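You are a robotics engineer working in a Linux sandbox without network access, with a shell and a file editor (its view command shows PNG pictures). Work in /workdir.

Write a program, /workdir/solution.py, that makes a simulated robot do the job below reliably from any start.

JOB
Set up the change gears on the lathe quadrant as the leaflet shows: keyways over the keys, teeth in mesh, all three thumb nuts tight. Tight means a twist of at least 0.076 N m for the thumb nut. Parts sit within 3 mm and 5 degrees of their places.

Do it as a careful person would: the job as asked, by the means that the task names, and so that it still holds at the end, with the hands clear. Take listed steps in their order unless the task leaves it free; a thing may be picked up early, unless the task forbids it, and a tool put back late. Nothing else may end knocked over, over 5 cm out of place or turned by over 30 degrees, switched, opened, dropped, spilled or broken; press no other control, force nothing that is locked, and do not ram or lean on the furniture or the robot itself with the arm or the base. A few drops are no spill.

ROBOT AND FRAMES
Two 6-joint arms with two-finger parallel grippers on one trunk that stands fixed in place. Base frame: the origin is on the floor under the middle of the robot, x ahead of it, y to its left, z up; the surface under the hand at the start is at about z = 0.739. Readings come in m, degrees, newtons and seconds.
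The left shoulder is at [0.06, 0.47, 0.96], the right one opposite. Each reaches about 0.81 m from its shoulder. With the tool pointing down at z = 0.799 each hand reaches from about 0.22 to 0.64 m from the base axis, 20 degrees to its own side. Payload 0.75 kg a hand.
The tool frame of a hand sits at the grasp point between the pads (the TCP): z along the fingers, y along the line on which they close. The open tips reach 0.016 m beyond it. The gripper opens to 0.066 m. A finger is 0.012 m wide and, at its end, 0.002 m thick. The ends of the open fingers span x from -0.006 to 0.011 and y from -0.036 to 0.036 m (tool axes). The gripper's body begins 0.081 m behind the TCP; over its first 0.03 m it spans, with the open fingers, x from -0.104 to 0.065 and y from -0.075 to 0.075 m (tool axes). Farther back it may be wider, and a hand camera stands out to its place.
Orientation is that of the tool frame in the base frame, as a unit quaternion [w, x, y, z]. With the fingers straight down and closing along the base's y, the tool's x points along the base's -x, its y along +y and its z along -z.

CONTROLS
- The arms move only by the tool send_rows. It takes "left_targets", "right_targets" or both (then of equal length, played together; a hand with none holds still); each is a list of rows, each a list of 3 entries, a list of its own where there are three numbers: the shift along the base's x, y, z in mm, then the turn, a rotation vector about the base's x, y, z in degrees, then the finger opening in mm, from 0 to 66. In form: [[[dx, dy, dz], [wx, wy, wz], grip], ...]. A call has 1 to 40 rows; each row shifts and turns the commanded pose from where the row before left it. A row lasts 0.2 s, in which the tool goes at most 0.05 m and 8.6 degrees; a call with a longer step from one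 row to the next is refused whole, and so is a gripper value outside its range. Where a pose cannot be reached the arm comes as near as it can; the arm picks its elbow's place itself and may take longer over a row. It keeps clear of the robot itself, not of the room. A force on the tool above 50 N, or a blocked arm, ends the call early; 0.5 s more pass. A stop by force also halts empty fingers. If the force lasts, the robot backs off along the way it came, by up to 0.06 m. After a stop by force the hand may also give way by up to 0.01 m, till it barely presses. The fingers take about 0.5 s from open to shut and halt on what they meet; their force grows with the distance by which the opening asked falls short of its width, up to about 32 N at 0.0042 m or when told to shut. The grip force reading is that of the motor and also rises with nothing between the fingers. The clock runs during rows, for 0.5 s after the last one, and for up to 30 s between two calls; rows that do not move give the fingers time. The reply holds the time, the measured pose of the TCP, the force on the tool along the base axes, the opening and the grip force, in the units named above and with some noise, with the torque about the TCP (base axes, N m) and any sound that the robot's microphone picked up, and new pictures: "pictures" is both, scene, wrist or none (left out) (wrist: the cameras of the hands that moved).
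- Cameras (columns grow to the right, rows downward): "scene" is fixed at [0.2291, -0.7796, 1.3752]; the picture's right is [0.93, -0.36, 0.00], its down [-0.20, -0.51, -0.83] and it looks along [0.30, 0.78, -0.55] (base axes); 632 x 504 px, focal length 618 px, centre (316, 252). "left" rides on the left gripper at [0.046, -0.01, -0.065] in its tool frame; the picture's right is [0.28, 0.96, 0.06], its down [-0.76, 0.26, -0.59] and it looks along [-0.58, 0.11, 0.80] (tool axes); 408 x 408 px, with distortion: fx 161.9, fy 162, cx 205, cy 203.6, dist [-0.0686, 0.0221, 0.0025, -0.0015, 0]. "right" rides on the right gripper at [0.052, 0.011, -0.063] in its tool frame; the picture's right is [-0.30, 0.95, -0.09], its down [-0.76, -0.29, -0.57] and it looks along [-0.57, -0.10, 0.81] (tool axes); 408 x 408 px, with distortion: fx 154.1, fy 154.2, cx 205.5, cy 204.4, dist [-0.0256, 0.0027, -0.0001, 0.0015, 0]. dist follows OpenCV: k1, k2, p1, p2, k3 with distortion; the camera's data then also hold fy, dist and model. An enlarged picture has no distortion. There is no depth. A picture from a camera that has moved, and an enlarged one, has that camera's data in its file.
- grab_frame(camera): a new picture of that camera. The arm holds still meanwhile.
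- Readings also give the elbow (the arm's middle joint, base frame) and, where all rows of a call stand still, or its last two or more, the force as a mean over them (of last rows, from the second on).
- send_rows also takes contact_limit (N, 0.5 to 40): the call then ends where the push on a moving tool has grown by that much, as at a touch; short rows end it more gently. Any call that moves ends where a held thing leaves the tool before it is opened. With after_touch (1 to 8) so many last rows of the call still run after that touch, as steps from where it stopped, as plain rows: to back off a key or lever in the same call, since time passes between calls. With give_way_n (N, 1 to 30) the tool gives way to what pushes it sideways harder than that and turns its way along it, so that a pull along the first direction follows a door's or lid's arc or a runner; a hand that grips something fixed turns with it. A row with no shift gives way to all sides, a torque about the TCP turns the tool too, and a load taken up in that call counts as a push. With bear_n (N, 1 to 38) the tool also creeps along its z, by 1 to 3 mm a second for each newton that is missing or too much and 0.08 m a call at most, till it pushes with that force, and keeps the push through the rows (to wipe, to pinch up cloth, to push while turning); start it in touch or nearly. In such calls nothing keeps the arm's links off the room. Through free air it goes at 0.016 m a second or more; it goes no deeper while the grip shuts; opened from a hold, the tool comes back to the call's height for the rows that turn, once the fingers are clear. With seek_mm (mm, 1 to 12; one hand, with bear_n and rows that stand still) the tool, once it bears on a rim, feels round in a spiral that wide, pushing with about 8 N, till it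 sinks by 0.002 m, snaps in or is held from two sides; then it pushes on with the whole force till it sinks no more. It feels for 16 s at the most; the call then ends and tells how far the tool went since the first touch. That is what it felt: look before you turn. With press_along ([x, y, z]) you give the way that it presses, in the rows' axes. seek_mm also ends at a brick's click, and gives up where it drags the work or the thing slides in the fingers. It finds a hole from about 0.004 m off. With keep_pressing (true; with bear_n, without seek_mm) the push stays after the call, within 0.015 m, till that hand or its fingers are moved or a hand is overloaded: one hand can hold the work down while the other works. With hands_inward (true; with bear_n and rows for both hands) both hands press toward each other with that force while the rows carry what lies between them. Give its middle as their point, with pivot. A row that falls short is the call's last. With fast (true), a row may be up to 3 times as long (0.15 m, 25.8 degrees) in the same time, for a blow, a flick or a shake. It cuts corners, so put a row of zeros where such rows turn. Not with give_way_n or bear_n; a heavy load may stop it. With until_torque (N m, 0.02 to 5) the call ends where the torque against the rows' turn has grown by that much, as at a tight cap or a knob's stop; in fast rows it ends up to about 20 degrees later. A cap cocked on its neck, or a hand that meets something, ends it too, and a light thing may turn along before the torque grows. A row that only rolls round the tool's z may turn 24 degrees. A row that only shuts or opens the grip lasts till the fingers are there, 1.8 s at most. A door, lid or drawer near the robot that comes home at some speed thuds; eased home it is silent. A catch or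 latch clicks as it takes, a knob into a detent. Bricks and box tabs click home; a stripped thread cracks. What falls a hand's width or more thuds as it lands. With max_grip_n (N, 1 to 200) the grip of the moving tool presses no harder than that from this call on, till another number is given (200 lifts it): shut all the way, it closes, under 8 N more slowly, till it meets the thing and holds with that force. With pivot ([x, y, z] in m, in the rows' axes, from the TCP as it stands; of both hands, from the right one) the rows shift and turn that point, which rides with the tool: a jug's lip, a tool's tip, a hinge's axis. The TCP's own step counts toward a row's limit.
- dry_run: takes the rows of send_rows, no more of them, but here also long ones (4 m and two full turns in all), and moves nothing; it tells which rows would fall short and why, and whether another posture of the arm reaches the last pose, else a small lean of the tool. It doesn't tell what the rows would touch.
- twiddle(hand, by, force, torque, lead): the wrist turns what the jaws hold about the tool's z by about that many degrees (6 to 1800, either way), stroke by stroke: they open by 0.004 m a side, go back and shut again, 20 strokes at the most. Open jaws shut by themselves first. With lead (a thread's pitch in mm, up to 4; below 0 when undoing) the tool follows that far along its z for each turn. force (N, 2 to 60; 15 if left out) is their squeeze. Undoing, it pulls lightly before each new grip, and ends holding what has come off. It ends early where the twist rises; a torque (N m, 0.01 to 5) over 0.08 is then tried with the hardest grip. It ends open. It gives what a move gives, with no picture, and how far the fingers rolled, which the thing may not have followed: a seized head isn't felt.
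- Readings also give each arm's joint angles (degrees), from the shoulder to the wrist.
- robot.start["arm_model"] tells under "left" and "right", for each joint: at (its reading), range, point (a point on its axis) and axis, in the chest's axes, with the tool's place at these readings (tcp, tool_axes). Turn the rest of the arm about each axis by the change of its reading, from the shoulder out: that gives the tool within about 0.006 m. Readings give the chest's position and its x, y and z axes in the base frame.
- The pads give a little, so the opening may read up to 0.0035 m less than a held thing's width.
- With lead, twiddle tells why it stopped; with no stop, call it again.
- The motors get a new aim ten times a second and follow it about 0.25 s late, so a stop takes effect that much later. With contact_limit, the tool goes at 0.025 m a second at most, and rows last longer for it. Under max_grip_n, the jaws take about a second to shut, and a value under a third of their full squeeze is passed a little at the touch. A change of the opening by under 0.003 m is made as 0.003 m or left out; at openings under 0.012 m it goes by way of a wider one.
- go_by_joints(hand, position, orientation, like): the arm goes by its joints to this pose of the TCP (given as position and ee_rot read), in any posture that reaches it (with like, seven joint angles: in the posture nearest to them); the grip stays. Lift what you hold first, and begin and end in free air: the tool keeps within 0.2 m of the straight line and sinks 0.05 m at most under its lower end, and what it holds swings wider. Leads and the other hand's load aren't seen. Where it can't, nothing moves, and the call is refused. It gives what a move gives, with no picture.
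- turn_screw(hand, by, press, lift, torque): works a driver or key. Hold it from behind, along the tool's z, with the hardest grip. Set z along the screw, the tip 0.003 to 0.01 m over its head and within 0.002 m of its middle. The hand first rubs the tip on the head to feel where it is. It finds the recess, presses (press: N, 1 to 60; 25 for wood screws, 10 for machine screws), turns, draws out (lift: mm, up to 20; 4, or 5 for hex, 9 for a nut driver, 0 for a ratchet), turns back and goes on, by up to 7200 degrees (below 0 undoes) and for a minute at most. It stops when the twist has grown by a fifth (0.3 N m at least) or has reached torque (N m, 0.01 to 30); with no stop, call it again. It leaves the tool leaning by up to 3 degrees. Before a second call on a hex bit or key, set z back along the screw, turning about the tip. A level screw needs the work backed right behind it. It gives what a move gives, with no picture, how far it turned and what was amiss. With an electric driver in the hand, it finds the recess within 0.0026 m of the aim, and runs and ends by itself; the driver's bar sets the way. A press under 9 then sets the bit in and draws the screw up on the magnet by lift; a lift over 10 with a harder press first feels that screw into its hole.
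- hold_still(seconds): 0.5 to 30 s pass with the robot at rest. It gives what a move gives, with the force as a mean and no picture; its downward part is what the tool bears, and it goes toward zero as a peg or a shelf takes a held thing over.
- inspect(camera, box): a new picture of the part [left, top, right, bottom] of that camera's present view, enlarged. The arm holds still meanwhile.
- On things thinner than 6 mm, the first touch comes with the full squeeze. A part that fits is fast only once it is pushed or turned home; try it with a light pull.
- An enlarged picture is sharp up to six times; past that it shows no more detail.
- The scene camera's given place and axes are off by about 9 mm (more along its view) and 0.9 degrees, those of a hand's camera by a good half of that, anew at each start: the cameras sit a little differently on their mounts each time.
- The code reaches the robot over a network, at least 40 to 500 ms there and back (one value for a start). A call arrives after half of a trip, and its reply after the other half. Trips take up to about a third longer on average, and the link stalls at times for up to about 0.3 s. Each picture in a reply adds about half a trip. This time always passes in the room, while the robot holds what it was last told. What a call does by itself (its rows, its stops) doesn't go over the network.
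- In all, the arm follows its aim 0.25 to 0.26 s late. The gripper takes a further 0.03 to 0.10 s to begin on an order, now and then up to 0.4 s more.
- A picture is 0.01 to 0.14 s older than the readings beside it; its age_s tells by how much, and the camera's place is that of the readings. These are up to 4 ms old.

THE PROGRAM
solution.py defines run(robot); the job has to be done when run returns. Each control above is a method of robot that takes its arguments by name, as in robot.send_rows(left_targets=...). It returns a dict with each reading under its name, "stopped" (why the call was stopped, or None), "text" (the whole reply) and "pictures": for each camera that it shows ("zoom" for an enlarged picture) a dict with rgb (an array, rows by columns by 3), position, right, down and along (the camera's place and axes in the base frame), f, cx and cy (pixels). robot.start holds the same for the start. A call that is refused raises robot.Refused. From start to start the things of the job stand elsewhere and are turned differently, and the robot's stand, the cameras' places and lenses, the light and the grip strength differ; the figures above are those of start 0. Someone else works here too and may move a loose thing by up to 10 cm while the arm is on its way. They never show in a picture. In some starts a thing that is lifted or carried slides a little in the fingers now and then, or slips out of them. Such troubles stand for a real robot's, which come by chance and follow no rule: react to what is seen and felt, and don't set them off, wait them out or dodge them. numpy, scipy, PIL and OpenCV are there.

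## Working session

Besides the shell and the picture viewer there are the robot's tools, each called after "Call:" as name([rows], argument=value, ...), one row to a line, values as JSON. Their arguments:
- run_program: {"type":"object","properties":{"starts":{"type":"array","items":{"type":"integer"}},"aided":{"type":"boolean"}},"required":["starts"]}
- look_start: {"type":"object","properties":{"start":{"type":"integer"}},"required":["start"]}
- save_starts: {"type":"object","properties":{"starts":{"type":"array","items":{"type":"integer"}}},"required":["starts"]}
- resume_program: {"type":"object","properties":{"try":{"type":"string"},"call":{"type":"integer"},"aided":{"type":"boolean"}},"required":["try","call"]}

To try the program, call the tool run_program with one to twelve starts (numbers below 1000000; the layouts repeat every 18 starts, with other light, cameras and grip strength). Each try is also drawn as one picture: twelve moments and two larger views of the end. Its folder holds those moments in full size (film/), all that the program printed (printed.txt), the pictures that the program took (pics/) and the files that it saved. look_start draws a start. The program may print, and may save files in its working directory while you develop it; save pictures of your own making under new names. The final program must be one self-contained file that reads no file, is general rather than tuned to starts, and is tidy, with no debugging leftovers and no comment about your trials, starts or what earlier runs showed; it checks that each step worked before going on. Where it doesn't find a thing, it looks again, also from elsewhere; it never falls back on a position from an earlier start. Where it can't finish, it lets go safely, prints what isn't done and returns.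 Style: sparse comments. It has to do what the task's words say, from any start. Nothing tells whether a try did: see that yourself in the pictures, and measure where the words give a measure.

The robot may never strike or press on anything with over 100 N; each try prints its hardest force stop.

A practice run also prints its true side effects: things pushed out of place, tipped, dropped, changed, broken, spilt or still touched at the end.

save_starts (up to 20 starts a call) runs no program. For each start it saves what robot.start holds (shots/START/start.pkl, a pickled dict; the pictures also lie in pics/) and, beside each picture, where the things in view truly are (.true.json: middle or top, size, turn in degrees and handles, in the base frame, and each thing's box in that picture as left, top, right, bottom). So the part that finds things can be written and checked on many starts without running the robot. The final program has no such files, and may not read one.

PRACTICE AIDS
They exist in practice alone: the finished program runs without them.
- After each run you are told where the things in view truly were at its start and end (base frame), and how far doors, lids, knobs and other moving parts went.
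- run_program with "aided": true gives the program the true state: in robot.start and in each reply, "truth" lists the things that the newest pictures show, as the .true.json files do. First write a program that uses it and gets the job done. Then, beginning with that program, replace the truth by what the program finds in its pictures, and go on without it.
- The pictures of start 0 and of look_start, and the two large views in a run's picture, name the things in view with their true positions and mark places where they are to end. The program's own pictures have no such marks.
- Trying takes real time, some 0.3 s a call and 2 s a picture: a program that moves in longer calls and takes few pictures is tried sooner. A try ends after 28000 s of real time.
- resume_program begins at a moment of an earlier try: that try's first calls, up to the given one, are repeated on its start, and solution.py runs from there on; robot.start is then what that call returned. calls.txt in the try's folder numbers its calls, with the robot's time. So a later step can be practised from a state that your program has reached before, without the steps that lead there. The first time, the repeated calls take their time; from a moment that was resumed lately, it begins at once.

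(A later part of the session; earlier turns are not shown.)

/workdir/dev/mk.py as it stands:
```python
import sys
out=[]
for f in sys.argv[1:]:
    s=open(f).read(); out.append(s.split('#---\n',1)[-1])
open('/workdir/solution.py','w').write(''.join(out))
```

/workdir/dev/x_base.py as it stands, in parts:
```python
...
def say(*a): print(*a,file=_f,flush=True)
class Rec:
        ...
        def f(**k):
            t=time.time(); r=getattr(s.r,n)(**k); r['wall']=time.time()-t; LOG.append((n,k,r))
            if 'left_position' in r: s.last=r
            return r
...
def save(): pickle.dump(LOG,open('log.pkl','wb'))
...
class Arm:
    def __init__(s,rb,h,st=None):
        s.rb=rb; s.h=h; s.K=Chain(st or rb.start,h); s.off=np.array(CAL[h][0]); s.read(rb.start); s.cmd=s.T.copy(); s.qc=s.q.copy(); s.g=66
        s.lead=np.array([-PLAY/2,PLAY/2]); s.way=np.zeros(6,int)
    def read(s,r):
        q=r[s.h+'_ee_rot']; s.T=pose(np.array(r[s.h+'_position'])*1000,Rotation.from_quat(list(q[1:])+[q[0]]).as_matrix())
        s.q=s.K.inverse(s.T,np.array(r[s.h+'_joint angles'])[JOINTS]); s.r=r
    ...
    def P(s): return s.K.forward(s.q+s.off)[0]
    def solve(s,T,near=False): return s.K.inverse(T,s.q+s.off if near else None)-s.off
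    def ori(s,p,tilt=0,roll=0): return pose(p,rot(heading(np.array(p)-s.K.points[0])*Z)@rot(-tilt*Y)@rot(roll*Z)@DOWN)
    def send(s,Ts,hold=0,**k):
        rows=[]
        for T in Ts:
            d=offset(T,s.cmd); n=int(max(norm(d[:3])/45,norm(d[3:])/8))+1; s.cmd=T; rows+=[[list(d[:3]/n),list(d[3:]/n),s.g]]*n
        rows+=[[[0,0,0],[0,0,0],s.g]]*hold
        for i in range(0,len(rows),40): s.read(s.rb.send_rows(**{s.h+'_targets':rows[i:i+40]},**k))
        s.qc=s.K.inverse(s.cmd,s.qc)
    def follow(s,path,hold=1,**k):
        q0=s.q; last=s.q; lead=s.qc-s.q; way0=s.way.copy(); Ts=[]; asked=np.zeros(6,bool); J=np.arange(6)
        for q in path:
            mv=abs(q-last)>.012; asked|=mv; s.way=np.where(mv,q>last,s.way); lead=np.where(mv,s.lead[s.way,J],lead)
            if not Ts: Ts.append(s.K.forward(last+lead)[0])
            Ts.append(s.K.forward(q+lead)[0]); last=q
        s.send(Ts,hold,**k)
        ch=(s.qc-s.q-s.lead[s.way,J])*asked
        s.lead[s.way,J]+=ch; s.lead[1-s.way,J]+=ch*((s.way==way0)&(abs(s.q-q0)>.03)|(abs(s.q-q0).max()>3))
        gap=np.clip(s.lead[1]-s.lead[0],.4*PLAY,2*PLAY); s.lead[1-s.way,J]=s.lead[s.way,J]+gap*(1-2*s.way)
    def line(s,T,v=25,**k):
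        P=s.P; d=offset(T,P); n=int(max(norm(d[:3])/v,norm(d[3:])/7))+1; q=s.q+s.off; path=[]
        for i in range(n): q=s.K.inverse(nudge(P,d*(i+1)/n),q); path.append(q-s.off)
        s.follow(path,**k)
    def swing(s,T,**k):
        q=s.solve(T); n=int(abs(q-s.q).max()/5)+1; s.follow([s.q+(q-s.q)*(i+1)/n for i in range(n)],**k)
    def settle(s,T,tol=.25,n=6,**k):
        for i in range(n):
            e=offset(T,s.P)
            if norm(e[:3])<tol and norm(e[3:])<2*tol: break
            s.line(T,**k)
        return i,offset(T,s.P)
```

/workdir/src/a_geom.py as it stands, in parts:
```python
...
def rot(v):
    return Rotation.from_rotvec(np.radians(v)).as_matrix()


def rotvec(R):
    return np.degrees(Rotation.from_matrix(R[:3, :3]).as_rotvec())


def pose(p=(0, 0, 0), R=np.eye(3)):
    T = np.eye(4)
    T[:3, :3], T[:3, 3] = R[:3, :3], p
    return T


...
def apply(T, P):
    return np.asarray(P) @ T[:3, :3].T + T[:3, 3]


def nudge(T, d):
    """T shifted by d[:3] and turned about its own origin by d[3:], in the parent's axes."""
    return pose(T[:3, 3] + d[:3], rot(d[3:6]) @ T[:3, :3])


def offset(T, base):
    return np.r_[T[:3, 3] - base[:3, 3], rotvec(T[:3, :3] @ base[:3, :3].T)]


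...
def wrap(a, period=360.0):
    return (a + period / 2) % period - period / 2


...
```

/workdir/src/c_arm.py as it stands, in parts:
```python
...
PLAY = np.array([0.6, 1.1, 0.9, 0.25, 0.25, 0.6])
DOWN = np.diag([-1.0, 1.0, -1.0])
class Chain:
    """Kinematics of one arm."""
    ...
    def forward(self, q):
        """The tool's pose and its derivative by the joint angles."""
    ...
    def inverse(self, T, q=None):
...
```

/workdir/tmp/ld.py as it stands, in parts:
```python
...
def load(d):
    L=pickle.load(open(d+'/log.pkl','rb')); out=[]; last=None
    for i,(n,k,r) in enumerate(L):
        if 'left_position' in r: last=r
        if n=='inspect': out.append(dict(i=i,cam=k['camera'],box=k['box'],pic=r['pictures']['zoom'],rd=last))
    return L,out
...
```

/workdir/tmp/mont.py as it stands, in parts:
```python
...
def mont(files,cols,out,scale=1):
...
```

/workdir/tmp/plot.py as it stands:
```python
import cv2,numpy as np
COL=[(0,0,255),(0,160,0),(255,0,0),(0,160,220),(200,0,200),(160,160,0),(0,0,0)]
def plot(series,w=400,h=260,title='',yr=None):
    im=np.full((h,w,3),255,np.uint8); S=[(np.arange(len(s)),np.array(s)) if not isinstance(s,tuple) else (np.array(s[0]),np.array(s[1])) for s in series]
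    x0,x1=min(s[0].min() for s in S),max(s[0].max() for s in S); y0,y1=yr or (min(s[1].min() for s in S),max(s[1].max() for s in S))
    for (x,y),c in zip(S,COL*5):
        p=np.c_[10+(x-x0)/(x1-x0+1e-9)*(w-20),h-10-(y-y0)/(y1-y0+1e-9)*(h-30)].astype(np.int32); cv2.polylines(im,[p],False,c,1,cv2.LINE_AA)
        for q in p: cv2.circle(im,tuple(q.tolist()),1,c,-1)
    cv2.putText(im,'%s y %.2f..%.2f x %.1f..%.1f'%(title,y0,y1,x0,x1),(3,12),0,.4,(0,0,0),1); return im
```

View /workdir/tmp/a.png

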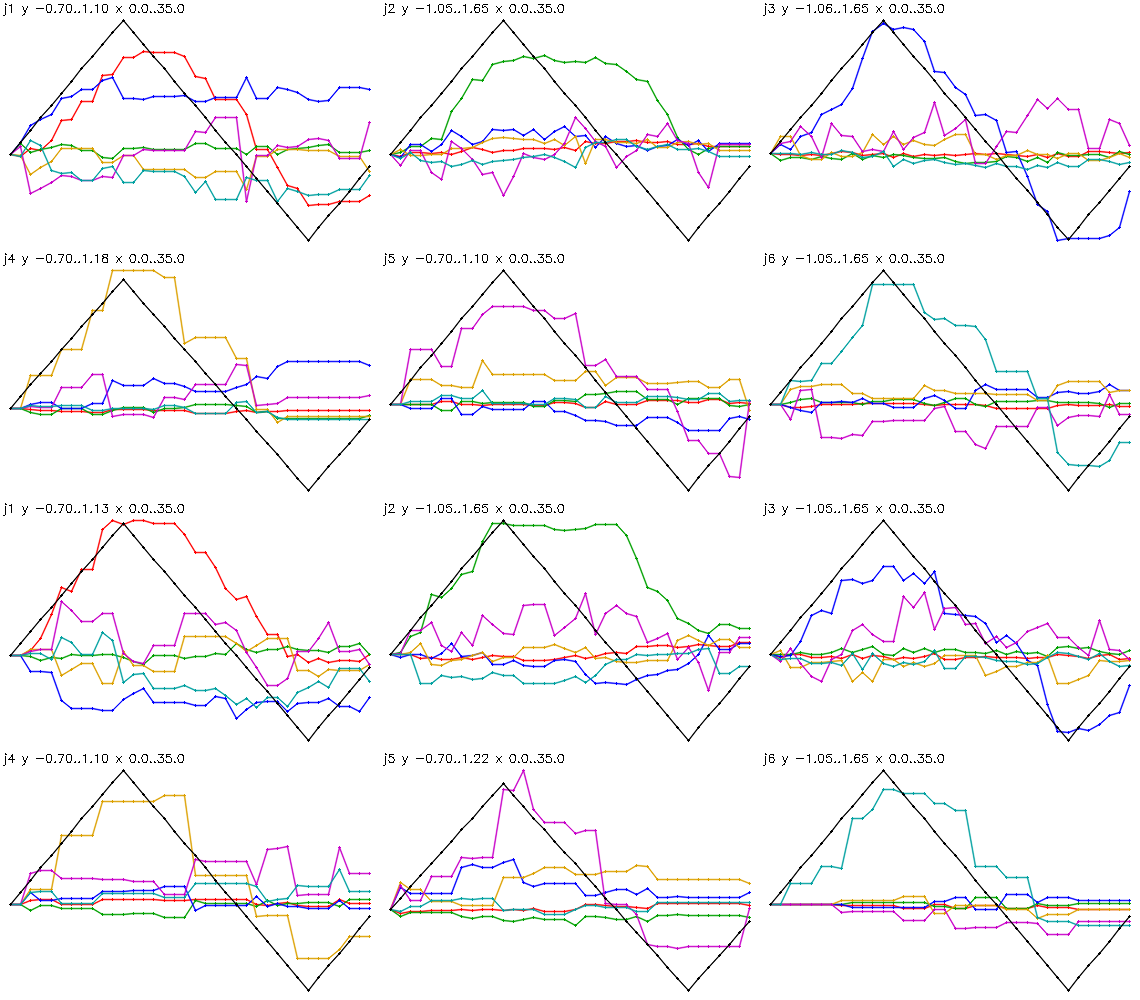

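```bash
cd /workdir && python3 - <<'E'
import sys,pickle; sys.path[:0]=['tmp','src']
from plot import *; from mont import mont
from c_arm import *
np.set_printoptions(precision=2,suppress=True,linewidth=220)
D=pickle.load(open('runs/010_start0/D.pkl','rb')); ims=[]
K=Chain(pickle.load(open('shots/0/start.pkl','rb')),'right')
for roll in(0,100):
  for j in range(6):
    d=[x for x in D if x[0]==roll and x[1]==j]; C=[K.forward(x[2])[0] for x in d]
    e=np.array([offset(x[4],c) for x,c in zip(d,C)])
    ims.append(plot(list(e.T),title='j%d'%(j+1),w=380,h=250))
    if j in(3,) :
        for x,c in list(zip(d,C))[:22]: print(offset(c,C[0]),offset(x[4],d[0][4]),x[5]['right_joint angles'],x[5]['clock'],x[5]['right_force'])
mont(ims,3,'tmp/a.png')
print(d[5][5]['text'])
E
```

```text
[0. 0. 0. 0. 0. 0.] [0. 0. 0. 0. 0. 0.] [48.4, 26.7, 0.0, 88.2, 1.9, 65.2, 0.7] 132.3 [2.7, 2.8, 1.1]
[-0.24  0.21  0.    0.06  0.07 -0.04] [0. 0. 0. 0. 0. 0.] [48.4, 26.7, 0.0, 88.2, 1.9, 65.2, 0.7] 133.5 [3.0, 2.0, 2.0]
[-0.47  0.42  0.01  0.12  0.14 -0.08] [-0.7   0.4   0.2   0.16  0.2  -0.15] [48.4, 26.7, 0.0, 88.2, 2.1, 65.3, 0.7] 134.7 [3.1, 2.2, 1.1]
[-0.71  0.63  0.02  0.18  0.2  -0.13] [-0.7   0.3   0.2   0.16  0.2  -0.15] [48.4, 26.7, 0.0, 88.2, 2.1, 65.3, 0.7] 135.9 [1.2, 0.7, 0.0]
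[-0.94  0.84  0.02  0.24  0.27 -0.17] [-0.7   0.3   0.2   0.16  0.2  -0.15] [48.4, 26.7, 0.0, 88.2, 2.1, 65.3, 0.7] 137.1 [1.1, 0.9, 0.8]
[-1.18  1.05  0.03  0.3   0.34 -0.21] [-1.4   0.5   0.1   0.18  0.45 -0.25] [48.4, 26.7, 0.0, 88.2, 2.4, 65.4, 0.7] 138.3 [-0.8, -0.2, 0.7]
[-1.42  1.26  0.04  0.36  0.41 -0.25] [-1.4   0.5   0.1   0.18  0.45 -0.25] [48.4, 26.7, 0.0, 88.2, 2.4, 65.4, 0.7] 139.5 [-0.4, -1.2, 0.5]
[-1.65  1.47  0.04  0.42  0.48 -0.3 ] [-1.4   0.5   0.1   0.18  0.45 -0.25] [48.4, 26.7, 0.0, 88.2, 2.4, 65.4, 0.7] 140.7 [1.1, 1.6, 0.7]
[-1.89  1.68  0.05  0.48  0.55 -0.34] [-2.5   0.7   0.3   0.29  0.76 -0.36] [48.4, 26.7, 0.0, 88.2, 2.6, 65.6, 0.7] 141.9 [-0.4, 0.5, 1.2]
[-2.12  1.89  0.06  0.54  0.61 -0.38] [-2.5   0.7   0.3   0.29  0.76 -0.36] [48.4, 26.7, 0.0, 88.2, 2.6, 65.6, 0.7] 143.1 [-1.4, 0.7, 0.1]
[-2.36  2.1   0.07  0.6   0.68 -0.42] [-3.4   1.7  -0.8   0.61  0.89 -0.51] [48.4, 26.7, 0.0, 88.4, 3.1, 65.1, 0.7] 144.3 [1.8, 2.9, 1.5]
[-2.59  2.31  0.08  0.65  0.75 -0.47] [-3.3   1.8  -0.8   0.61  0.89 -0.51] [48.4, 26.7, 0.0, 88.4, 3.1, 65.1, 0.7] 145.5 [0.4, 2.9, 0.7]
[-2.36  2.1   0.07  0.6   0.68 -0.42] [-3.3   1.8  -0.8   0.61  0.89 -0.51] [48.4, 26.7, 0.0, 88.4, 3.1, 65.1, 0.7] 146.7 [1.4, 1.1, 1.2]
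[-2.12  1.89  0.06  0.54  0.61 -0.38] [-3.3   1.8  -0.8   0.61  0.89 -0.51] [48.4, 26.7, 0.0, 88.4, 3.1, 65.1, 0.7] 147.9 [1.9, 2.1, 1.8]
[-1.89  1.68  0.05  0.48  0.55 -0.34] [-3.4   1.6  -0.8   0.61  0.89 -0.51] [48.4, 26.7, 0.0, 88.4, 3.1, 65.2, 0.6] 149.0 [-0.9, 0.1, 0.4]
[-1.65  1.47  0.04  0.42  0.48 -0.3 ] [-3.5   1.2  -0.8   0.46  0.95 -0.51] [48.4, 26.7, 0.0, 88.4, 3.0, 65.3, 0.6] 150.2 [-0.9, -1.5, -0.1]
[-1.42  1.26  0.04  0.36  0.41 -0.25] [-3.5   1.2  -0.8   0.46  0.95 -0.51] [48.4, 26.7, 0.0, 88.4, 3.0, 65.3, 0.6] 151.4 [-1.3, -1.1, 0.3]
[-1.18  1.05  0.03  0.3   0.34 -0.21] [-2.1   0.1  -0.9   0.13  0.56 -0.25] [48.4, 26.7, 0.0, 88.5, 2.4, 65.3, 0.6] 152.6 [1.1, 0.2, 1.0]
[-0.94  0.84  0.02  0.24  0.27 -0.17] [-2.2  -0.1  -0.9   0.08  0.66 -0.25] [48.4, 26.7, 0.0, 88.5, 2.4, 65.3, 0.6] 153.8 [0.2, 0.1, -0.1]
[-0.71  0.63  0.02  0.18  0.2  -0.13] [-2.2  -0.1  -0.9   0.08  0.66 -0.25] [48.4, 26.7, 0.0, 88.5, 2.4, 65.3, 0.6] 154.9 [0.3, -0.5, -0.2]
[-0.47  0.42  0.01  0.12  0.14 -0.08] [-2.2  -0.1  -0.9   0.08  0.66 -0.25] [48.4, 26.7, 0.0, 88.5, 2.4, 65.3, 0.6] 156.1 [0.6, -0.5, 0.3]
[-0.24  0.21  0.    0.06  0.07 -0.04] [-2.2  -0.1  -0.9   0.08  0.66 -0.25] [48.4, 26.7, 0.0, 88.5, 2.4, 65.3, 0.6] 157.3 [0.8, -0.5, -0.1]
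[0. 0. 0. 0. 0. 0.] [0. 0. 0. 0. 0. 0.] [49.7, 26.9, 0.0, 85.1, -0.1, 67.7, -98.2] 394.0 [3.9, 3.8, 0.4]
[-0.24  0.2  -0.    0.06  0.07 -0.04] [0. 0. 0. 0. 0. 0.] [49.7, 26.9, 0.0, 85.1, -0.1, 67.7, -98.2] 395.2 [3.1, 2.3, 0.1]
[-0.48  0.4  -0.01  0.12  0.14 -0.08] [-1.4  -0.6  -0.1  -0.16  0.28 -0.11] [49.7, 26.9, 0.0, 85.1, 0.1, 68.1, -98.2] 396.4 [0.9, 0.9, -0.1]
[-0.73  0.6  -0.01  0.18  0.21 -0.12] [-1.3  -0.4  -0.1  -0.16  0.28 -0.11] [49.7, 26.9, 0.0, 85.1, 0.1, 68.0, -98.2] 397.6 [0.0, -0.2, 0.0]
[-0.97  0.8  -0.01  0.24  0.28 -0.16] [-1.3  -0.4  -0.1  -0.16  0.28 -0.11] [49.7, 26.9, 0.0, 85.1, 0.1, 68.0, -98.2] 398.8 [0.5, 0.4, -0.6]
[-1.21  1.   -0.01  0.3   0.35 -0.19] [-2.    0.4   0.    0.16  0.55 -0.22] [49.7, 26.9, 0.0, 85.1, 0.5, 68.0, -98.2] 399.9 [-1.4, -1.3, 0.5]
[-1.45  1.21 -0.01  0.35  0.42 -0.23] [-2.    0.4   0.    0.16  0.55 -0.22] [49.7, 26.9, 0.0, 85.1, 0.5, 68.0, -98.2] 401.1 [0.4, -0.4, 0.7]
[-1.69  1.41 -0.01  0.41  0.5  -0.27] [-2.    0.4   0.    0.16  0.55 -0.22] [49.7, 26.9, 0.0, 85.1, 0.5, 68.0, -98.2] 402.3 [0.5, 1.3, -0.1]
[-1.94  1.61 -0.01  0.47  0.57 -0.31] [-2.    0.4   0.    0.16  0.55 -0.22] [49.7, 26.9, 0.0, 85.1, 0.5, 68.0, -98.2] 403.5 [-0.5, -0.4, 0.2]
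[-2.18  1.81 -0.01  0.53  0.64 -0.35] [-3.1   1.1   0.2   0.33  0.74 -0.36] [49.7, 26.9, 0.0, 85.1, 0.8, 68.0, -98.2] 404.7 [0.7, 1.2, 0.5]
[-2.42  2.01 -0.01  0.59  0.71 -0.39] [-3.1   1.1   0.2   0.33  0.74 -0.36] [49.7, 26.9, 0.0, 85.1, 0.8, 68.0, -98.2] 405.9 [0.3, 1.8, -0.2]
[-2.66  2.22 -0.01  0.65  0.78 -0.43] [-3.1   1.1   0.2   0.33  0.74 -0.36] [49.7, 26.9, 0.0, 85.1, 0.8, 68.0, -98.2] 407.1 [1.3, 0.6, 0.4]
[-2.42  2.01 -0.01  0.59  0.71 -0.39] [-3.1   1.1   0.1   0.33  0.74 -0.36] [49.7, 26.9, 0.0, 85.1, 0.8, 68.0, -98.2] 408.2 [-1.3, -2.5, -1.1]
[-2.18  1.81 -0.01  0.53  0.64 -0.35] [-3.1   1.1   0.1   0.33  0.74 -0.36] [49.7, 26.9, 0.0, 85.1, 0.8, 68.0, -98.2] 409.4 [-2.8, -2.7, -0.3]
[-1.94  1.61 -0.01  0.47  0.57 -0.31] [-3.1   1.1   0.1   0.33  0.74 -0.36] [49.7, 26.9, 0.0, 85.1, 0.8, 68.0, -98.2] 410.6 [-3.3, -2.9, 0.3]
[-1.69  1.41 -0.01  0.41  0.5  -0.27] [-3.    1.3   0.2   0.44  0.71 -0.36] [49.7, 26.9, 0.0, 85.1, 0.8, 67.9, -98.2] 411.9 [-0.5, 0.1, 0.5]
[-1.45  1.21 -0.01  0.35  0.42 -0.23] [-3.    1.3   0.2   0.44  0.71 -0.36] [49.7, 26.9, 0.0, 85.1, 0.8, 67.9, -98.2] 413.1 [-1.3, -0.5, 1.2]
[-1.21  1.   -0.01  0.3   0.35 -0.19] [-3.    1.3   0.2   0.44  0.71 -0.36] [49.7, 26.9, 0.0, 85.1, 0.8, 67.9, -98.2] 414.2 [-2.8, -1.6, 0.7]
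[-0.97  0.8  -0.01  0.24  0.28 -0.16] [-1.5  -0.1   0.   -0.13  0.39 -0.22] [49.7, 26.9, 0.0, 85.1, 0.2, 68.0, -98.1] 415.5 [-1.2, -1.9, 0.3]
[-0.73  0.6  -0.01  0.18  0.21 -0.12] [-1.6  -0.2   0.   -0.13  0.39 -0.22] [49.7, 26.9, 0.0, 85.1, 0.2, 68.0, -98.1] 416.6 [-3.3, -4.5, -0.5]
[-0.48  0.4  -0.01  0.12  0.14 -0.08] [-1.6  -0.2   0.   -0.13  0.39 -0.22] [49.7, 26.9, 0.0, 85.1, 0.2, 68.0, -98.1] 417.8 [-4.0, -5.9, 0.1]
[-0.24  0.2  -0.    0.06  0.07 -0.04] [-1.6  -0.2   0.   -0.13  0.39 -0.22] [49.7, 26.9, 0.0, 85.1, 0.2, 68.0, -98.1] 419.0 [-1.4, -2.4, 0.9]
clock: 485.9
left_position: [0.3957, 0.2213, 0.9945]
left_ee_rot: [-0.008, 0.002, 1.0, 0.005]
left_force: [2.7, -2.5, 1.6]
left_moment: [0.09, -0.06, 0.06]
left_opening: 0.066
left_grasp_force: 0.0
left_joint angles: [36.5, 12.9, 0.0, 85.8, 0.0, 82.5, 36.3]
left_elbow: [0.1599, 0.3962, 1.2389]
right_position: [0.3616, -0.114, 0.888]
right_ee_rot: [0.001, 0.96, -0.281, 0.0]
right_force: [-2.4, -3.5, -0.2]
right_moment: [0.07, -0.07, 0.1]
right_opening: 0.066
right_grasp_force: 0.1
right_joint angles: [49.7, 26.9, 0.0, 85.1, 0.0, 68.1, -97.7]
right_elbow: [0.1818, -0.326, 1.2012]
right joints allow a turn about the tool's z of: [270.0, -70.0]
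chest position: [-0.0002, -0.0, 0.96]
chest axes: [[1.0, 0.0, 0.0], [0.0, 1.0, 0.0], [0.0, 0.0, 1.0]]
```

View /workdir/tmp/a.png

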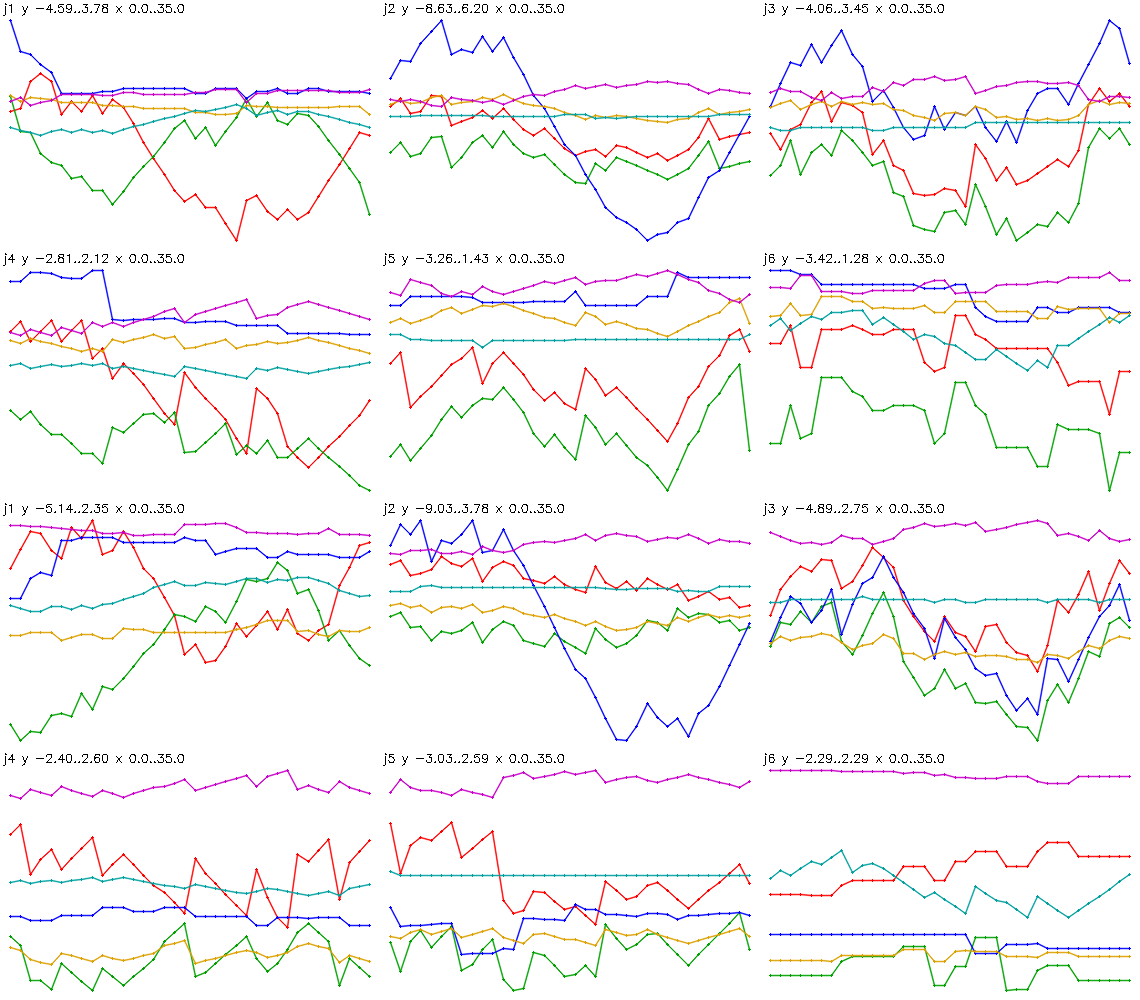

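```bash
cd /workdir && sed -i 's/s.cmd=s.T.copy(); s.qc=s.q.copy()/s.cmd=pose(s.T[:3,3],DOWN); s.qc=s.q.copy()/; s/s.qc=s.K.inverse(s.cmd,s.qc)/s.qc=s.K.inverse(s.cmd,s.q)/' dev/x_base.py && cat > dev/x3.py <<'E'
#---
def run(robot):
    rb=Rec(robot); rng=np.random.default_rng(0); D=[]
    try:
        h,sg='right',-1; A=Arm(rb,h)
        for roll in (0,-100,100):
          T=A.ori([360,sg*120,880],0,roll); A.swing(T); A.send([T],2); say('roll',roll,offset(A.T,T))
        def trial(name,f,n=7):
            es=[]
            for i in range(n): f(i); es.append(offset(A.T,T))
            es=np.array(es)[1:]; say(name,'mean',es.mean(0),'sd',es.std(0))
        sh=lambda *d:nudge(T,np.r_[d,0,0,0])
        trial('zero',lambda i:A.send([],3))
        trial('tiny',lambda i:A.send([sh(.001*i,0,0),sh(0,.001*i,0),sh(0,0,0)]))
        trial('.1',lambda i:A.send([sh(.1,0,0),sh(0,.1,0),sh(0,0,0)]))
        trial('1',lambda i:A.send([sh(1,0,0),sh(0,1,0),sh(0,0,0)]))
        for n in(1,4,12):
            trial('up20 n%d'%n,lambda i:A.send([sh(0,0,20)]*2+[sh(0,0,20*(1-(k+1)/n)) for k in range(n)],1))
        q0=A.K.inverse(T,A.q); F=lambda dq:A.K.forward(q0+dq)[0]; d=np.array([1.2,-2,1.8,1.2,1.2,1.5])
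        for n in(1,2,4,8,16):
            trial('joint n%d'%n,lambda i:A.send([F(d)]*3+[F(d*(1-(k+1)/n)) for k in range(n)],1))
        for n in(4,8):
            trial('joint3 n%d'%n,lambda i:A.send([F(3*d)]*3+[F(3*d*(1-(k+1)/n)) for k in range(n)],1))
        trial('dither',lambda i:A.send([F(PLAY*(-1)**k*(1-(k+1)/16)*1.2) for k in range(16)],1))
        for n in(2,6):
          es=[]
          for i in range(12):
            q0=A.K.inverse(sh(.25*i,0,0),A.q); A.send([F(d)]*3+[F(d*(1-(k+1)/n)) for k in range(n)],1); es.append(offset(A.T,T)[:3])
          say(np.array(es).T)
    finally: save()
E
python3 dev/mk.py src/a_geom.py src/b_vision.py src/c_arm.py dev/x_base.py dev/x3.py
```

```text
(no output)
```

Call:
run_program(starts=[0], aided=true)

```text
start 0: the program ran to its end; ended at 343 s after 136 calls; force stops 0; side effects: none; picture: runs/011_start0/film.png
truly, at the start (base frame, m): lathe quadrant middle [0.55, 0.023, 0.765], turned -81.0 degrees; keyed bush middle [0.62, 0.425, 0.763], turned -94.0 degrees; keyed bush middle [0.436, 0.304, 0.763], turned 60.0 degrees; keyed bush middle [0.465, 0.25, 0.763], turned 175.0 degrees; small steel gear middle [0.619, -0.295, 0.764], turned -100.0 degrees; large iron gear middle [0.626, -0.396, 0.764], turned 123.0 degrees; small brass gear middle [0.617, 0.378, 0.764], turned -93.0 degrees; large fibre gear middle [0.617, 0.278, 0.764], turned -58.0 degrees; gear spacer middle [0.537, 0.328, 0.764], turned 180.0 degrees; gear spacer middle [0.542, -0.351, 0.764], turned -176.0 degrees; thumb nut middle [0.462, -0.278, 0.758], turned -136.0 degrees; thumb nut middle [0.627, -0.218, 0.746], turned -31.0 degrees; thumb nut middle [0.471, -0.201, 0.746], turned -59.0 degrees; gear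 parts board middle [0.547, 0.328, 0.751], turned -90.0 degrees; gear parts board middle [0.552, -0.35, 0.751], turned -86.0 degrees
truly, at the end (base frame, m): lathe quadrant middle [0.55, 0.023, 0.765], turned -81.0 degrees; keyed bush middle [0.62, 0.425, 0.763], turned -94.0 degrees; keyed bush middle [0.436, 0.304, 0.763], turned 60.0 degrees; keyed bush middle [0.465, 0.25, 0.763], turned 175.0 degrees; small steel gear middle [0.619, -0.295, 0.764], turned -100.0 degrees; large iron gear middle [0.626, -0.396, 0.764], turned 123.0 degrees; small brass gear middle [0.617, 0.378, 0.764], turned -93.0 degrees; large fibre gear middle [0.617, 0.278, 0.764], turned -58.0 degrees; gear spacer middle [0.537, 0.328, 0.764], turned 180.0 degrees; gear spacer middle [0.542, -0.351, 0.764], turned -176.0 degrees; thumb nut middle [0.462, -0.278, 0.758], turned -136.0 degrees; thumb nut middle [0.627, -0.218, 0.746], turned -31.0 degrees; thumb nut middle [0.471, -0.201, 0.746], turned -59.0 degrees; gear parts board middle [0.547, 0.328, 0.751], turned -90.0 degrees; gear parts board middle [0.552, -0.35, 0.751], turned -86.0 degrees
```

```bash
cd /workdir && cat $(ls -d runs/* | tail -1)/out.txt
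```

```text
roll 0 [ 0.2  -3.3  -2.   -1.05  0.91 -0.19]
roll -100 [-3.2  -3.8   1.8  -0.63  0.81  0.07]
roll 100 [-2.1  -4.    0.7  -0.87  0.71  0.14]
zero mean [-2.4  -4.4   0.7  -1.06  0.89  0.14] sd [0. 0. 0. 0. 0. 0.]
tiny mean [-2.4  -4.4   0.7  -1.06  0.89  0.14] sd [0. 0. 0. 0. 0. 0.]
.1 mean [-2.93 -5.22  0.6  -1.28  0.98  0.14] sd [0.05 0.04 0.   0.01 0.05 0.  ]
1 mean [-2.82 -5.02  0.93 -1.26  0.96  0.14] sd [0.11 0.11 0.15 0.04 0.04 0.  ]
up20 n1 mean [-0.27 -2.15  7.27 -0.57  0.45  0.14] sd [0.85 0.93 0.63 0.04 0.06 0.  ]
up20 n4 mean [-0.73 -2.63  7.55 -0.55  0.39  0.14] sd [0.29 0.39 0.52 0.06 0.02 0.  ]
up20 n12 mean [-0.68 -2.53  4.63 -0.59  0.44  0.36] sd [0.25 0.32 1.17 0.06 0.06 0.  ]
joint n1 mean [-4.3  -5.45  0.75 -1.08  1.05  0.31] sd [0.82 1.28 0.44 0.07 0.1  0.06]
joint n2 mean [-4.7  -5.05  0.32 -1.19  1.24  0.33] sd [0.56 0.73 1.09 0.11 0.12 0.1 ]
joint n4 mean [-4.3  -4.02  0.12 -1.1   1.25  0.28] sd [0.76 0.39 0.77 0.1  0.07 0.16]
joint n8 mean [-4.6  -3.48  2.   -1.17  0.99  0.33] sd [0.65 0.69 0.86 0.18 0.28 0.08]
joint n16 mean [-5.55 -5.33 -0.85 -1.21  1.16  0.49] sd [0.37 0.41 1.06 0.14 0.12 0.07]
joint3 n4 mean [-5.37 -7.22 -2.47 -1.25  1.35  0.61] sd [0.68 0.83 0.68 0.06 0.14 0.1 ]
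joint3 n8 mean [-5.57 -7.67 -1.63 -1.23  1.21  0.47] sd [0.47 0.26 0.47 0.1  0.06 0.09]
dither mean [-2.4  -5.88 -5.45 -1.42  1.1   0.55] sd [0.99 0.7  1.16 0.17 0.14 0.09]
[[-6.1 -6.  -3.5 -3.3 -4.1 -4.4 -3.5 -4.2 -3.7 -2.6 -2.2 -1.1]
 [-4.3 -6.2 -5.8 -5.5 -5.1 -4.7 -5.7 -5.1 -4.6 -3.6 -4.7 -4.9]
 [-3.6 -2.1 -2.8 -3.  -3.4 -3.6 -3.6 -3.6 -4.1 -2.8 -3.9 -3.3]]
[[-5.  -4.6 -2.7 -2.8 -2.9 -3.  -1.  -1.7 -0.7  0.1  0.4  1.3]
 [-4.8 -4.3 -4.3 -3.6 -4.  -5.3 -4.7 -4.4 -3.9 -4.1 -5.4 -3.7]
 [-2.3 -1.8 -2.1 -2.  -1.8 -1.6 -1.3 -1.3 -1.7 -1.3 -1.6 -0.1]]
```

```bash
cd /workdir
python3 - <<'E'
s=open('dev/x_base.py').read()
a=s.index('    def follow'); b=s.index('    def line')
s=s[:a]+'''    hs,thr,al=.4,.15,.5
    def follow(s,path,hold=0,**k):
        last=s.q; Ts=[]; n=len(path)
        for q in path:
            lead=s.bias+s.hs*PLAY*np.clip((q-last)*n/s.thr,-1,1)
            if not Ts and n>1: Ts.append(s.K.forward(last+lead)[0])
            Ts.append(s.K.forward(q+lead)[0]); last=q
        s.send(Ts,hold,**k)
        if s.learn: s.bias+=s.al*(q-s.q)
'''+s[b:]
s=s.replace("s.lead=np.array([-PLAY/2,PLAY/2]); s.way=np.zeros(6,int)","s.bias=np.zeros(6); s.learn=True")
open('dev/x_base.py','w').write(s)
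E
cat > dev/x4.py <<'E'
#---
def run(robot):
    rb=Rec(robot); rng=np.random.default_rng(0); D=[]
    h,sg='right',-1; A=Arm(rb,h)
    for par in [(0,1,1),(0,1,.6),(.3,.15,.5),(.3,.3,.5),(.45,.1,.3),(.45,.2,.3),(.45,.4,.5),(.6,.3,.25)]:
        A.hs,A.thr,A.al=par; E=[]; rng=np.random.default_rng(0)
        for k in range(4):
            T=A.ori(np.array([360,sg*150,920])+rng.uniform(-1,1,3)*[60,120,10],0,rng.uniform(-100,100)); A.swing(T)
            for dz in(0,20,5):
                T=nudge(T,np.r_[0,0,-dz,0,0,0]); es=[]
                for i in range(7): A.line(T,v=5); es.append(offset(T,A.P))
                E.append(es)
        E=np.array(E); lat=norm(E[...,:2],axis=2); ok=(lat<.5)&(abs(E[...,2])<.8)&(norm(E[...,3:],axis=2)<.7)
        say(par,'lat',lat.mean(0),'z',abs(E[...,2]).mean(0),'ok',np.maximum.accumulate(ok,1).mean(0))
E
python3 dev/mk.py src/a_geom.py src/b_vision.py src/c_arm.py dev/x_base.py dev/x4.py
```

```text
(no output)
```

Call:
run_program(starts=[0], aided=true)

```text
start 0: the program ran to its end; ended at 870 s after 704 calls; force stops 0; side effects: none; picture: runs/012_start0/film.png
truly, at the start (base frame, m): lathe quadrant middle [0.55, 0.023, 0.765], turned -81.0 degrees; keyed bush middle [0.62, 0.425, 0.763], turned -94.0 degrees; keyed bush middle [0.436, 0.304, 0.763], turned 60.0 degrees; keyed bush middle [0.465, 0.25, 0.763], turned 175.0 degrees; small steel gear middle [0.619, -0.295, 0.764], turned -100.0 degrees; large iron gear middle [0.626, -0.396, 0.764], turned 123.0 degrees; small brass gear middle [0.617, 0.378, 0.764], turned -93.0 degrees; large fibre gear middle [0.617, 0.278, 0.764], turned -58.0 degrees; gear spacer middle [0.537, 0.328, 0.764], turned 180.0 degrees; gear spacer middle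 [0.542, -0.351, 0.764], turned -176.0 degrees; thumb nut middle [0.462, -0.278, 0.758], turned -136.0 degrees; thumb nut middle [0.627, -0.218, 0.746], turned -31.0 degrees; thumb nut middle [0.471, -0.201, 0.746], turned -59.0 degrees; gear parts board middle [0.547, 0.328, 0.751], turned -90.0 degrees; gear parts board middle [0.552, -0.35, 0.751], turned -86.0 degrees
truly, at the end (base frame, m): lathe quadrant middle [0.55, 0.023, 0.765], turned -81.0 degrees; keyed bush middle [0.62, 0.425, 0.763], turned -94.0 degrees; keyed bush middle [0.436, 0.304, 0.763], turned 60.0 degrees; keyed bush middle [0.465, 0.25, 0.763], turned 175.0 degrees; small steel gear middle [0.619, -0.295, 0.764], turned -100.0 degrees; large iron gear middle [0.626, -0.396, 0.764], turned 123.0 degrees; small brass gear middle [0.617, 0.378, 0.764], turned -93.0 degrees; large fibre gear middle [0.617, 0.278, 0.764], turned -58.0 degrees; gear spacer middle [0.537, 0.328, 0.764], turned 180.0 degrees; gear spacer middle [0.542, -0.351, 0.764], turned -176.0 degrees; thumb nut middle [0.462, -0.278, 0.758], turned -136.0 degrees; thumb nut middle [0.627, -0.218, 0.746], turned -31.0 degrees; thumb nut middle [0.471, -0.201, 0.746], turned -59.0 degrees; gear parts board middle [0.552, -0.35, 0.751], turned -86.0 degrees; gear parts board middle [0.547, 0.328, 0.751], turned -90.0 degrees
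```

```bash
cd /workdir && cat $(ls -d runs/* | tail -1)/out.txt
```

```text
(0, 1, 1) lat [1.94 1.44 1.58 1.44 1.58 1.41 1.78] z [3.98 2.3  2.3  1.66 1.36 1.69 1.36] ok [0.   0.   0.   0.   0.   0.   0.08]
(0, 1, 0.6) lat [1.69 0.9  1.31 1.5  1.27 1.03 1.06] z [4.61 2.86 1.52 1.18 0.89 0.85 0.94] ok [0.   0.08 0.08 0.17 0.25 0.33 0.42]
(0.3, 0.15, 0.5) lat [1.14 0.89 0.84 0.91 1.08 0.69 0.75] z [2.69 1.73 1.43 1.28 0.82 1.01 1.1 ] ok [0.   0.08 0.08 0.17 0.25 0.42 0.42]
(0.3, 0.3, 0.5) lat [0.94 1.   0.94 0.94 0.74 0.84 0.95] z [2.7  1.71 1.38 0.97 0.81 0.79 0.72] ok [0.08 0.17 0.25 0.25 0.33 0.33 0.33]
(0.45, 0.1, 0.3) lat [0.69 0.49 0.55 0.96 0.88 0.61 0.61] z [1.78 0.92 0.97 1.2  0.9  0.92 0.81] ok [0.   0.33 0.42 0.42 0.5  0.58 0.75]
(0.45, 0.2, 0.3) lat [1.1  0.96 0.93 0.67 0.72 0.69 0.93] z [1.93 1.73 1.16 0.84 0.92 0.76 0.73] ok [0.   0.   0.   0.17 0.25 0.33 0.33]
(0.45, 0.4, 0.5) lat [1.32 0.74 0.94 0.72 0.8  0.97 0.85] z [2.17 2.43 1.78 1.26 0.8  0.85 0.77] ok [0.   0.   0.   0.   0.08 0.08 0.17]
(0.6, 0.3, 0.25) lat [1.08 0.95 0.89 0.68 0.6  0.68 0.92] z [1.89 1.54 1.11 0.82 1.15 0.53 0.42] ok [0.   0.08 0.08 0.33 0.58 0.58 0.67]
```

```bash
cd /workdir && sed -i 's/hs,thr,al=.4,.15,.5/hs,thr,al=.55,.15,.25/' dev/x_base.py && python3 - <<'E'
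s=open('dev/x_base.py').read()
a=s.index('    def settle')
s=s[:a]+'''    def settle(s,T,tol=.5,n=12,v=6,**k):
        for i in range(n):
            s.line(T,v=v,**k); e=offset(T,s.P)
            if norm(e[:2])<tol and abs(e[2])<1.6*tol and norm(e[3:])<1.5*tol: break
        return i,e
    def grip(s,g,n=1,**k): s.g=g; s.send([],n,**k); return s.r[s.h+'_opening']*1000,s.r[s.h+'_grasp_force']
    def F(s): return np.array(s.r[s.h+'_force'])
    def look(s,box=(110,100,300,290)):
        r=s.rb.inspect(camera=s.h,box=list(box)); s.truth=r.get('truth',[]); return r
    def tr(s,name,p):
        s.look((0,0,408,408)); c=[t for t in s.truth if name in t['name']]
        if not c: c=[t for t in s.rb.grab_frame(camera='scene')['truth'] if name in t['name']]
        return min(c,key=lambda t:norm(np.array(t['centre'])[:2]*1000-p[:2]))
def tp(t): return '%s c %s yaw %s tilt %s z %s'%(t['name'],np.array(t['centre'])*1000,t['yaw'],t.get('tilt'),np.array(t['foot_top_z'])*1000)
def tpose(t): return pose([t['centre'][0]*1000,t['centre'][1]*1000,t['foot_top_z'][0]*1000],rot(t['yaw']*Z))
def at(T,p,x=2): return pose(np.array(p)-T[:3,:3]@[x,0,16],T)
def up(T,z): return nudge(T,np.r_[0,0,z,0,0,0])
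STUD=np.array([[-76.46,-1.91,0],[-32.57,14.08,0],[8.66,-7.83,0]])
'''
open('dev/x_base.py','w').write(s)
E
cat > dev/x5.py <<'E'
#---
def run(robot):
    rb=Rec(robot); S=1.055; L=Arm(rb,'left'); R=Arm(rb,'right'); TR=robot.start['truth']; say(TR[0])
    try:
        R.swing(R.ori([300,-450,1000]))
        Q=tpose(TR[0]); c=apply(Q,S*(STUD[2]+26*Z)); G=at(L.ori(c,25),c)
        L.g=35; L.swing(up(G,60)); say(L.settle(up(G,30),1)); say(L.settle(G,.7)); L.look(); say('grip',L.grip(0,2)); L.look(); say(tp(L.tr('quadrant',c)))
        Q2=pose([330,-35,Q[2,3]],rot(-90*Z)); G2=Q2@inv(Q)@G
        for f in(.25,.5,.75,1): L.line(nudge(G,offset(G2,G)*f),v=6); say(tp(L.tr('quadrant',c)),L.F(),offset(L.P,nudge(G,offset(G2,G)*f)))
        L.settle(G2,1,3); L.grip(35); L.line(up(G2,80)); t=L.tr('quadrant',c); say(tp(t)); Q=tpose(t)
        for k,p in enumerate(([436,304],[465,250])):
            t=min([t for t in TR if 'bush' in t['name']],key=lambda t:norm(np.array(t['centre'][:2])*1000-p)); B=tpose(t)
            D=Q@pose(S*(STUD[k]+17*Z)); best=[]
            for a in list(range(-45,46,15))+list(range(135,226,15)):
                H=at(pose(R=rot(a*Z)@DOWN),[0,0,(12,6)[k]]); best.append((max(abs(L.solve(B@H)[5]),abs(L.solve(D@H)[5]))+abs(wrap(a,180)),a,H))
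            _,a,H=min(best,key=lambda b:b[0]); G=B@H; say('bush',a,_)
            L.g=36; L.swing(up(G,70)); say(L.settle(up(G,25),1)); say(L.settle(G,.6)); L.look(); say(tp(L.tr('bush',B[:3,3])))
            say('grip',L.grip(0,2)); say(tp(L.tr('bush',B[:3,3]))); L.line(up(G,80)); L.look(); t=L.tr('bush',B[:3,3]); say(tp(t),L.P[:3,3],rotvec(L.P[:3,:3]@G[:3,:3].T))
            G=D@H; L.swing(up(G,70)); L.settle(up(G,40),1); t=L.tr('bush',D[:3,3]); say(tp(t)); H2=inv(tpose(t))@L.P; say('inhand',offset(H2,H)); G=pose((D@H2)[:3,3],G)
            for z in(35,30,27,24,21,18,14,10,6,3,0,-2):
                e=L.settle(up(G,z),.5,10 if z>24 else 2); t=L.tr('bush',D[:3,3]); say(z,e,offset(tpose(t),D),t.get('tilt'),L.F(),L.r['left_opening'],[tp(t) for t in L.truth if 'quad' in t['name']])
            L.look(); L.grip(30); L.line(up(G,70)); t=L.tr('bush',D[:3,3]); say('end',offset(tpose(t),D),t.get('tilt')); Q=tpose(L.tr('quadrant',c)); L.look()
    finally: save()
E
python3 dev/mk.py src/a_geom.py src/b_vision.py src/c_arm.py dev/x_base.py dev/x5.py
```

```text
(no output)
```

Call:
run_program(starts=[0], aided=true)

```text
start 0: the program crashed; ended at 86 s after 58 calls; force stops 0; side effects: none; picture: runs/013_start0/film.png
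truly, at the start (base frame, m): lathe quadrant middle [0.55, 0.023, 0.765], turned -81.0 degrees; keyed bush middle [0.62, 0.425, 0.763], turned -94.0 degrees; keyed bush middle [0.436, 0.304, 0.763], turned 60.0 degrees; keyed bush middle [0.465, 0.25, 0.763], turned 175.0 degrees; small steel gear middle [0.619, -0.295, 0.764], turned -100.0 degrees; large iron gear middle [0.626, -0.396, 0.764], turned 123.0 degrees; small brass gear middle [0.617, 0.378, 0.764], turned -93.0 degrees; large fibre gear middle [0.617, 0.278, 0.764], turned -58.0 degrees; gear spacer middle [0.537, 0.328, 0.764], turned 180.0 degrees; gear spacer middle [0.542, -0.351, 0.764], turned -176.0 degrees; thumb nut middle [0.462, -0.278, 0.758], turned -136.0 degrees; thumb nut middle [0.627, -0.218, 0.746], turned -31.0 degrees; thumb nut middle [0.471, -0.201, 0.746], turned -59.0 degrees; gear parts board middle [0.547, 0.328, 0.751], turned -90.0 degrees; gear parts board middle [0.552, -0.35, 0.751], turned -86.0 degrees
truly, at the end (base frame, m): lathe quadrant middle [0.328, -0.039, 0.765], turned -97.0 degrees; keyed bush middle [0.62, 0.425, 0.763], turned -94.0 degrees; keyed bush middle [0.484, 0.39, 0.763], turned 66.0 degrees; keyed bush middle [0.465, 0.25, 0.763], turned 175.0 degrees; small steel gear middle [0.619, -0.295, 0.764], turned -100.0 degrees; large iron gear middle [0.626, -0.396, 0.764], turned 123.0 degrees; small brass gear middle [0.617, 0.378, 0.764], turned -93.0 degrees; large fibre gear middle [0.617, 0.278, 0.764], turned -58.0 degrees; gear spacer middle [0.537, 0.328, 0.764], turned 180.0 degrees; gear spacer middle [0.542, -0.351, 0.764], turned -176.0 degrees; thumb nut middle [0.462, -0.278, 0.758], turned -136.0 degrees; thumb nut middle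 [0.627, -0.218, 0.746], turned -31.0 degrees; thumb nut middle [0.471, -0.201, 0.746], turned -59.0 degrees; gear parts board middle [0.547, 0.328, 0.751], turned -90.0 degrees; gear parts board middle [0.552, -0.35, 0.751], turned -86.0 degrees; brown postal box left front ear middle [0.277, -0.762, 0.74], turned to 0.0 degrees (shut 90.0, open 0.0)
truly, parts that move: brown postal box left back ear turns from 90 (shut) to 0 (open) degrees: 0 at the start, 0 to 0 on the way, 0 at the end; brown postal box left side turns from 90 (shut) to 0 (open) degrees: 0 at the start, 0 to 0 on the way, 0 at the end; brown postal box left front ear turns from 90 (shut) to 0 (open) degrees: 0 at the start, 0 to 0 on the way, 0 at the end
  r = _umath_linalg.det(a, signature=signature)
Traceback (most recent call last):
  File "solution.py", line 357, in run
    e=L.settle(up(G,z),.5,10 if z>24 else 2); t=L.tr('bush',D[:3,3]); say(z,e,offset(tpose(t),D),t.get('tilt'),L.F(),L.r['left_opening'],[tp(t) for t in L.truth if 'quad' in t['name']])
  File "solution.py", line 322, in settle
    s.line(T,v=v,**k); e=offset(T,s.P)
    ~~~~~~^^^^^^^^^^^
  File "solution.py", line 316, in line
    for i in range(n): q=s.K.inverse(nudge(P,d*(i+1)/n),q); path.append(q-s.off)
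                         ~~~~~~~~~~~^^^^^^^^^^^^^^^^^^^^^^
  File "solution.py", line 264, in inverse
    error = offset(T, F)
  File "solution.py", line 43, in offset
    return np.r_[T[:3, 3] - base[:3, 3], rotvec(T[:3, :3] @ base[:3, :3].T)]
                                         ~~~~~~^^^^^^^^^^^^^^^^^^^^^^^^^^^^
  File "solution.py", line 20, in rotvec
    return np.degrees(Rotation.from_matrix(R[:3, :3]).as_rotvec())
                      ~~~~~~~~~~~~~~~~~~~~^^^^^^^^^^^
  File "scipy/spatial/transform/_rotation.pyx", line 1159, in scipy.spatial.transform._rotation.Rotation.from_matrix
numpy.linalg.LinAlgError: SVD did not converge
```

```bash
cd /workdir && cat $(ls -d runs/* | tail -1)/out.txt
```

```text
{'name': 'lathe quadrant', 'centre': [0.55, 0.023, 0.765], 'size': [0.234, 0.12, 0.052], 'yaw': -81.0, 'tilt': 0, 'foot_top_z': [0.739, 0.791]}
(6, array([ 0.51,  0.55,  1.13, -0.09, -0.33, -0.05]))
(4, array([ 0.39,  0.23, -0.81,  0.11,  0.02, -0.12]))
grip (10.4, 31.5)
lathe quadrant c [550.  23. 765.] yaw -81.0 tilt 0 z [739. 791.]
lathe quadrant c [514.  23. 765.] yaw -85.0 tilt 0 z [739. 791.] [15.6 -7.3 -4.1] [20.62 17.48  1.04 -0.21 -0.5   2.17]
lathe quadrant c [454.   3. 765.] yaw -89.0 tilt 0 z [739. 791.] [13.7 -4.7 -4. ] [22.41 17.94  1.2   0.25 -0.76  2.43]
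lathe quadrant c [397. -14. 765.] yaw -92.0 tilt 0 z [739. 791.] [12.  -4.7 -6.7] [16.11 11.28  1.32  0.07 -0.18  1.79]
lathe quadrant c [337. -31. 765.] yaw -96.0 tilt 0 z [739. 791.] [11.2 -4.5 -6.6] [11.16  8.98  1.43  0.3  -0.12  1.17]
lathe quadrant c [328. -39. 765.] yaw -97.0 tilt 0 z [739. 791.]
bush 0 82.11079127324957
(7, array([ 0.31, -0.23,  0.09, -0.19,  0.01, -0.07]))
(1, array([ 0.17,  0.54, -0.38, -0.05,  0.01,  0.02]))
keyed bush c [465. 250. 763.] yaw 175.0 tilt 0 z [751. 776.]
grip (0.0, 23.1)
keyed bush c [465. 250. 763.] yaw 175.0 tilt 0 z [751. 776.]
keyed bush c [465. 250. 763.] yaw 175.0 tilt 0 z [751. 776.] [436.37 306.06 858.75] [ 0.01 -0.    0.05]
keyed bush c [465. 250. 763.] yaw 175.0 tilt 0 z [751. 776.]
inhand [108.11 221.92  45.42   0.03  -0.06  87.99]
```

```bash
cd /workdir && python3 - <<'E'
s=open('dev/x5.py').read()
s=s.replace("""t=min([t for t in TR if 'bush' in t['name']],key=lambda t:norm(np.array(t['centre'][:2])*1000-p)); B=tpose(t)""",
"""L.swing(L.ori([*p,850])); B=tpose(L.tr('bush',np.array(p))); L.swing(L.ori([*B[:2,3],850])); B=tpose(L.tr('bush',B[:3,3]))""").replace("([436,304],[465,250])","([436,304],[465,350])")
open('dev/x5.py','w').write(s)
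E
python3 dev/mk.py src/a_geom.py src/b_vision.py src/c_arm.py dev/x_base.py dev/x5.py
```

```text
(no output)
```

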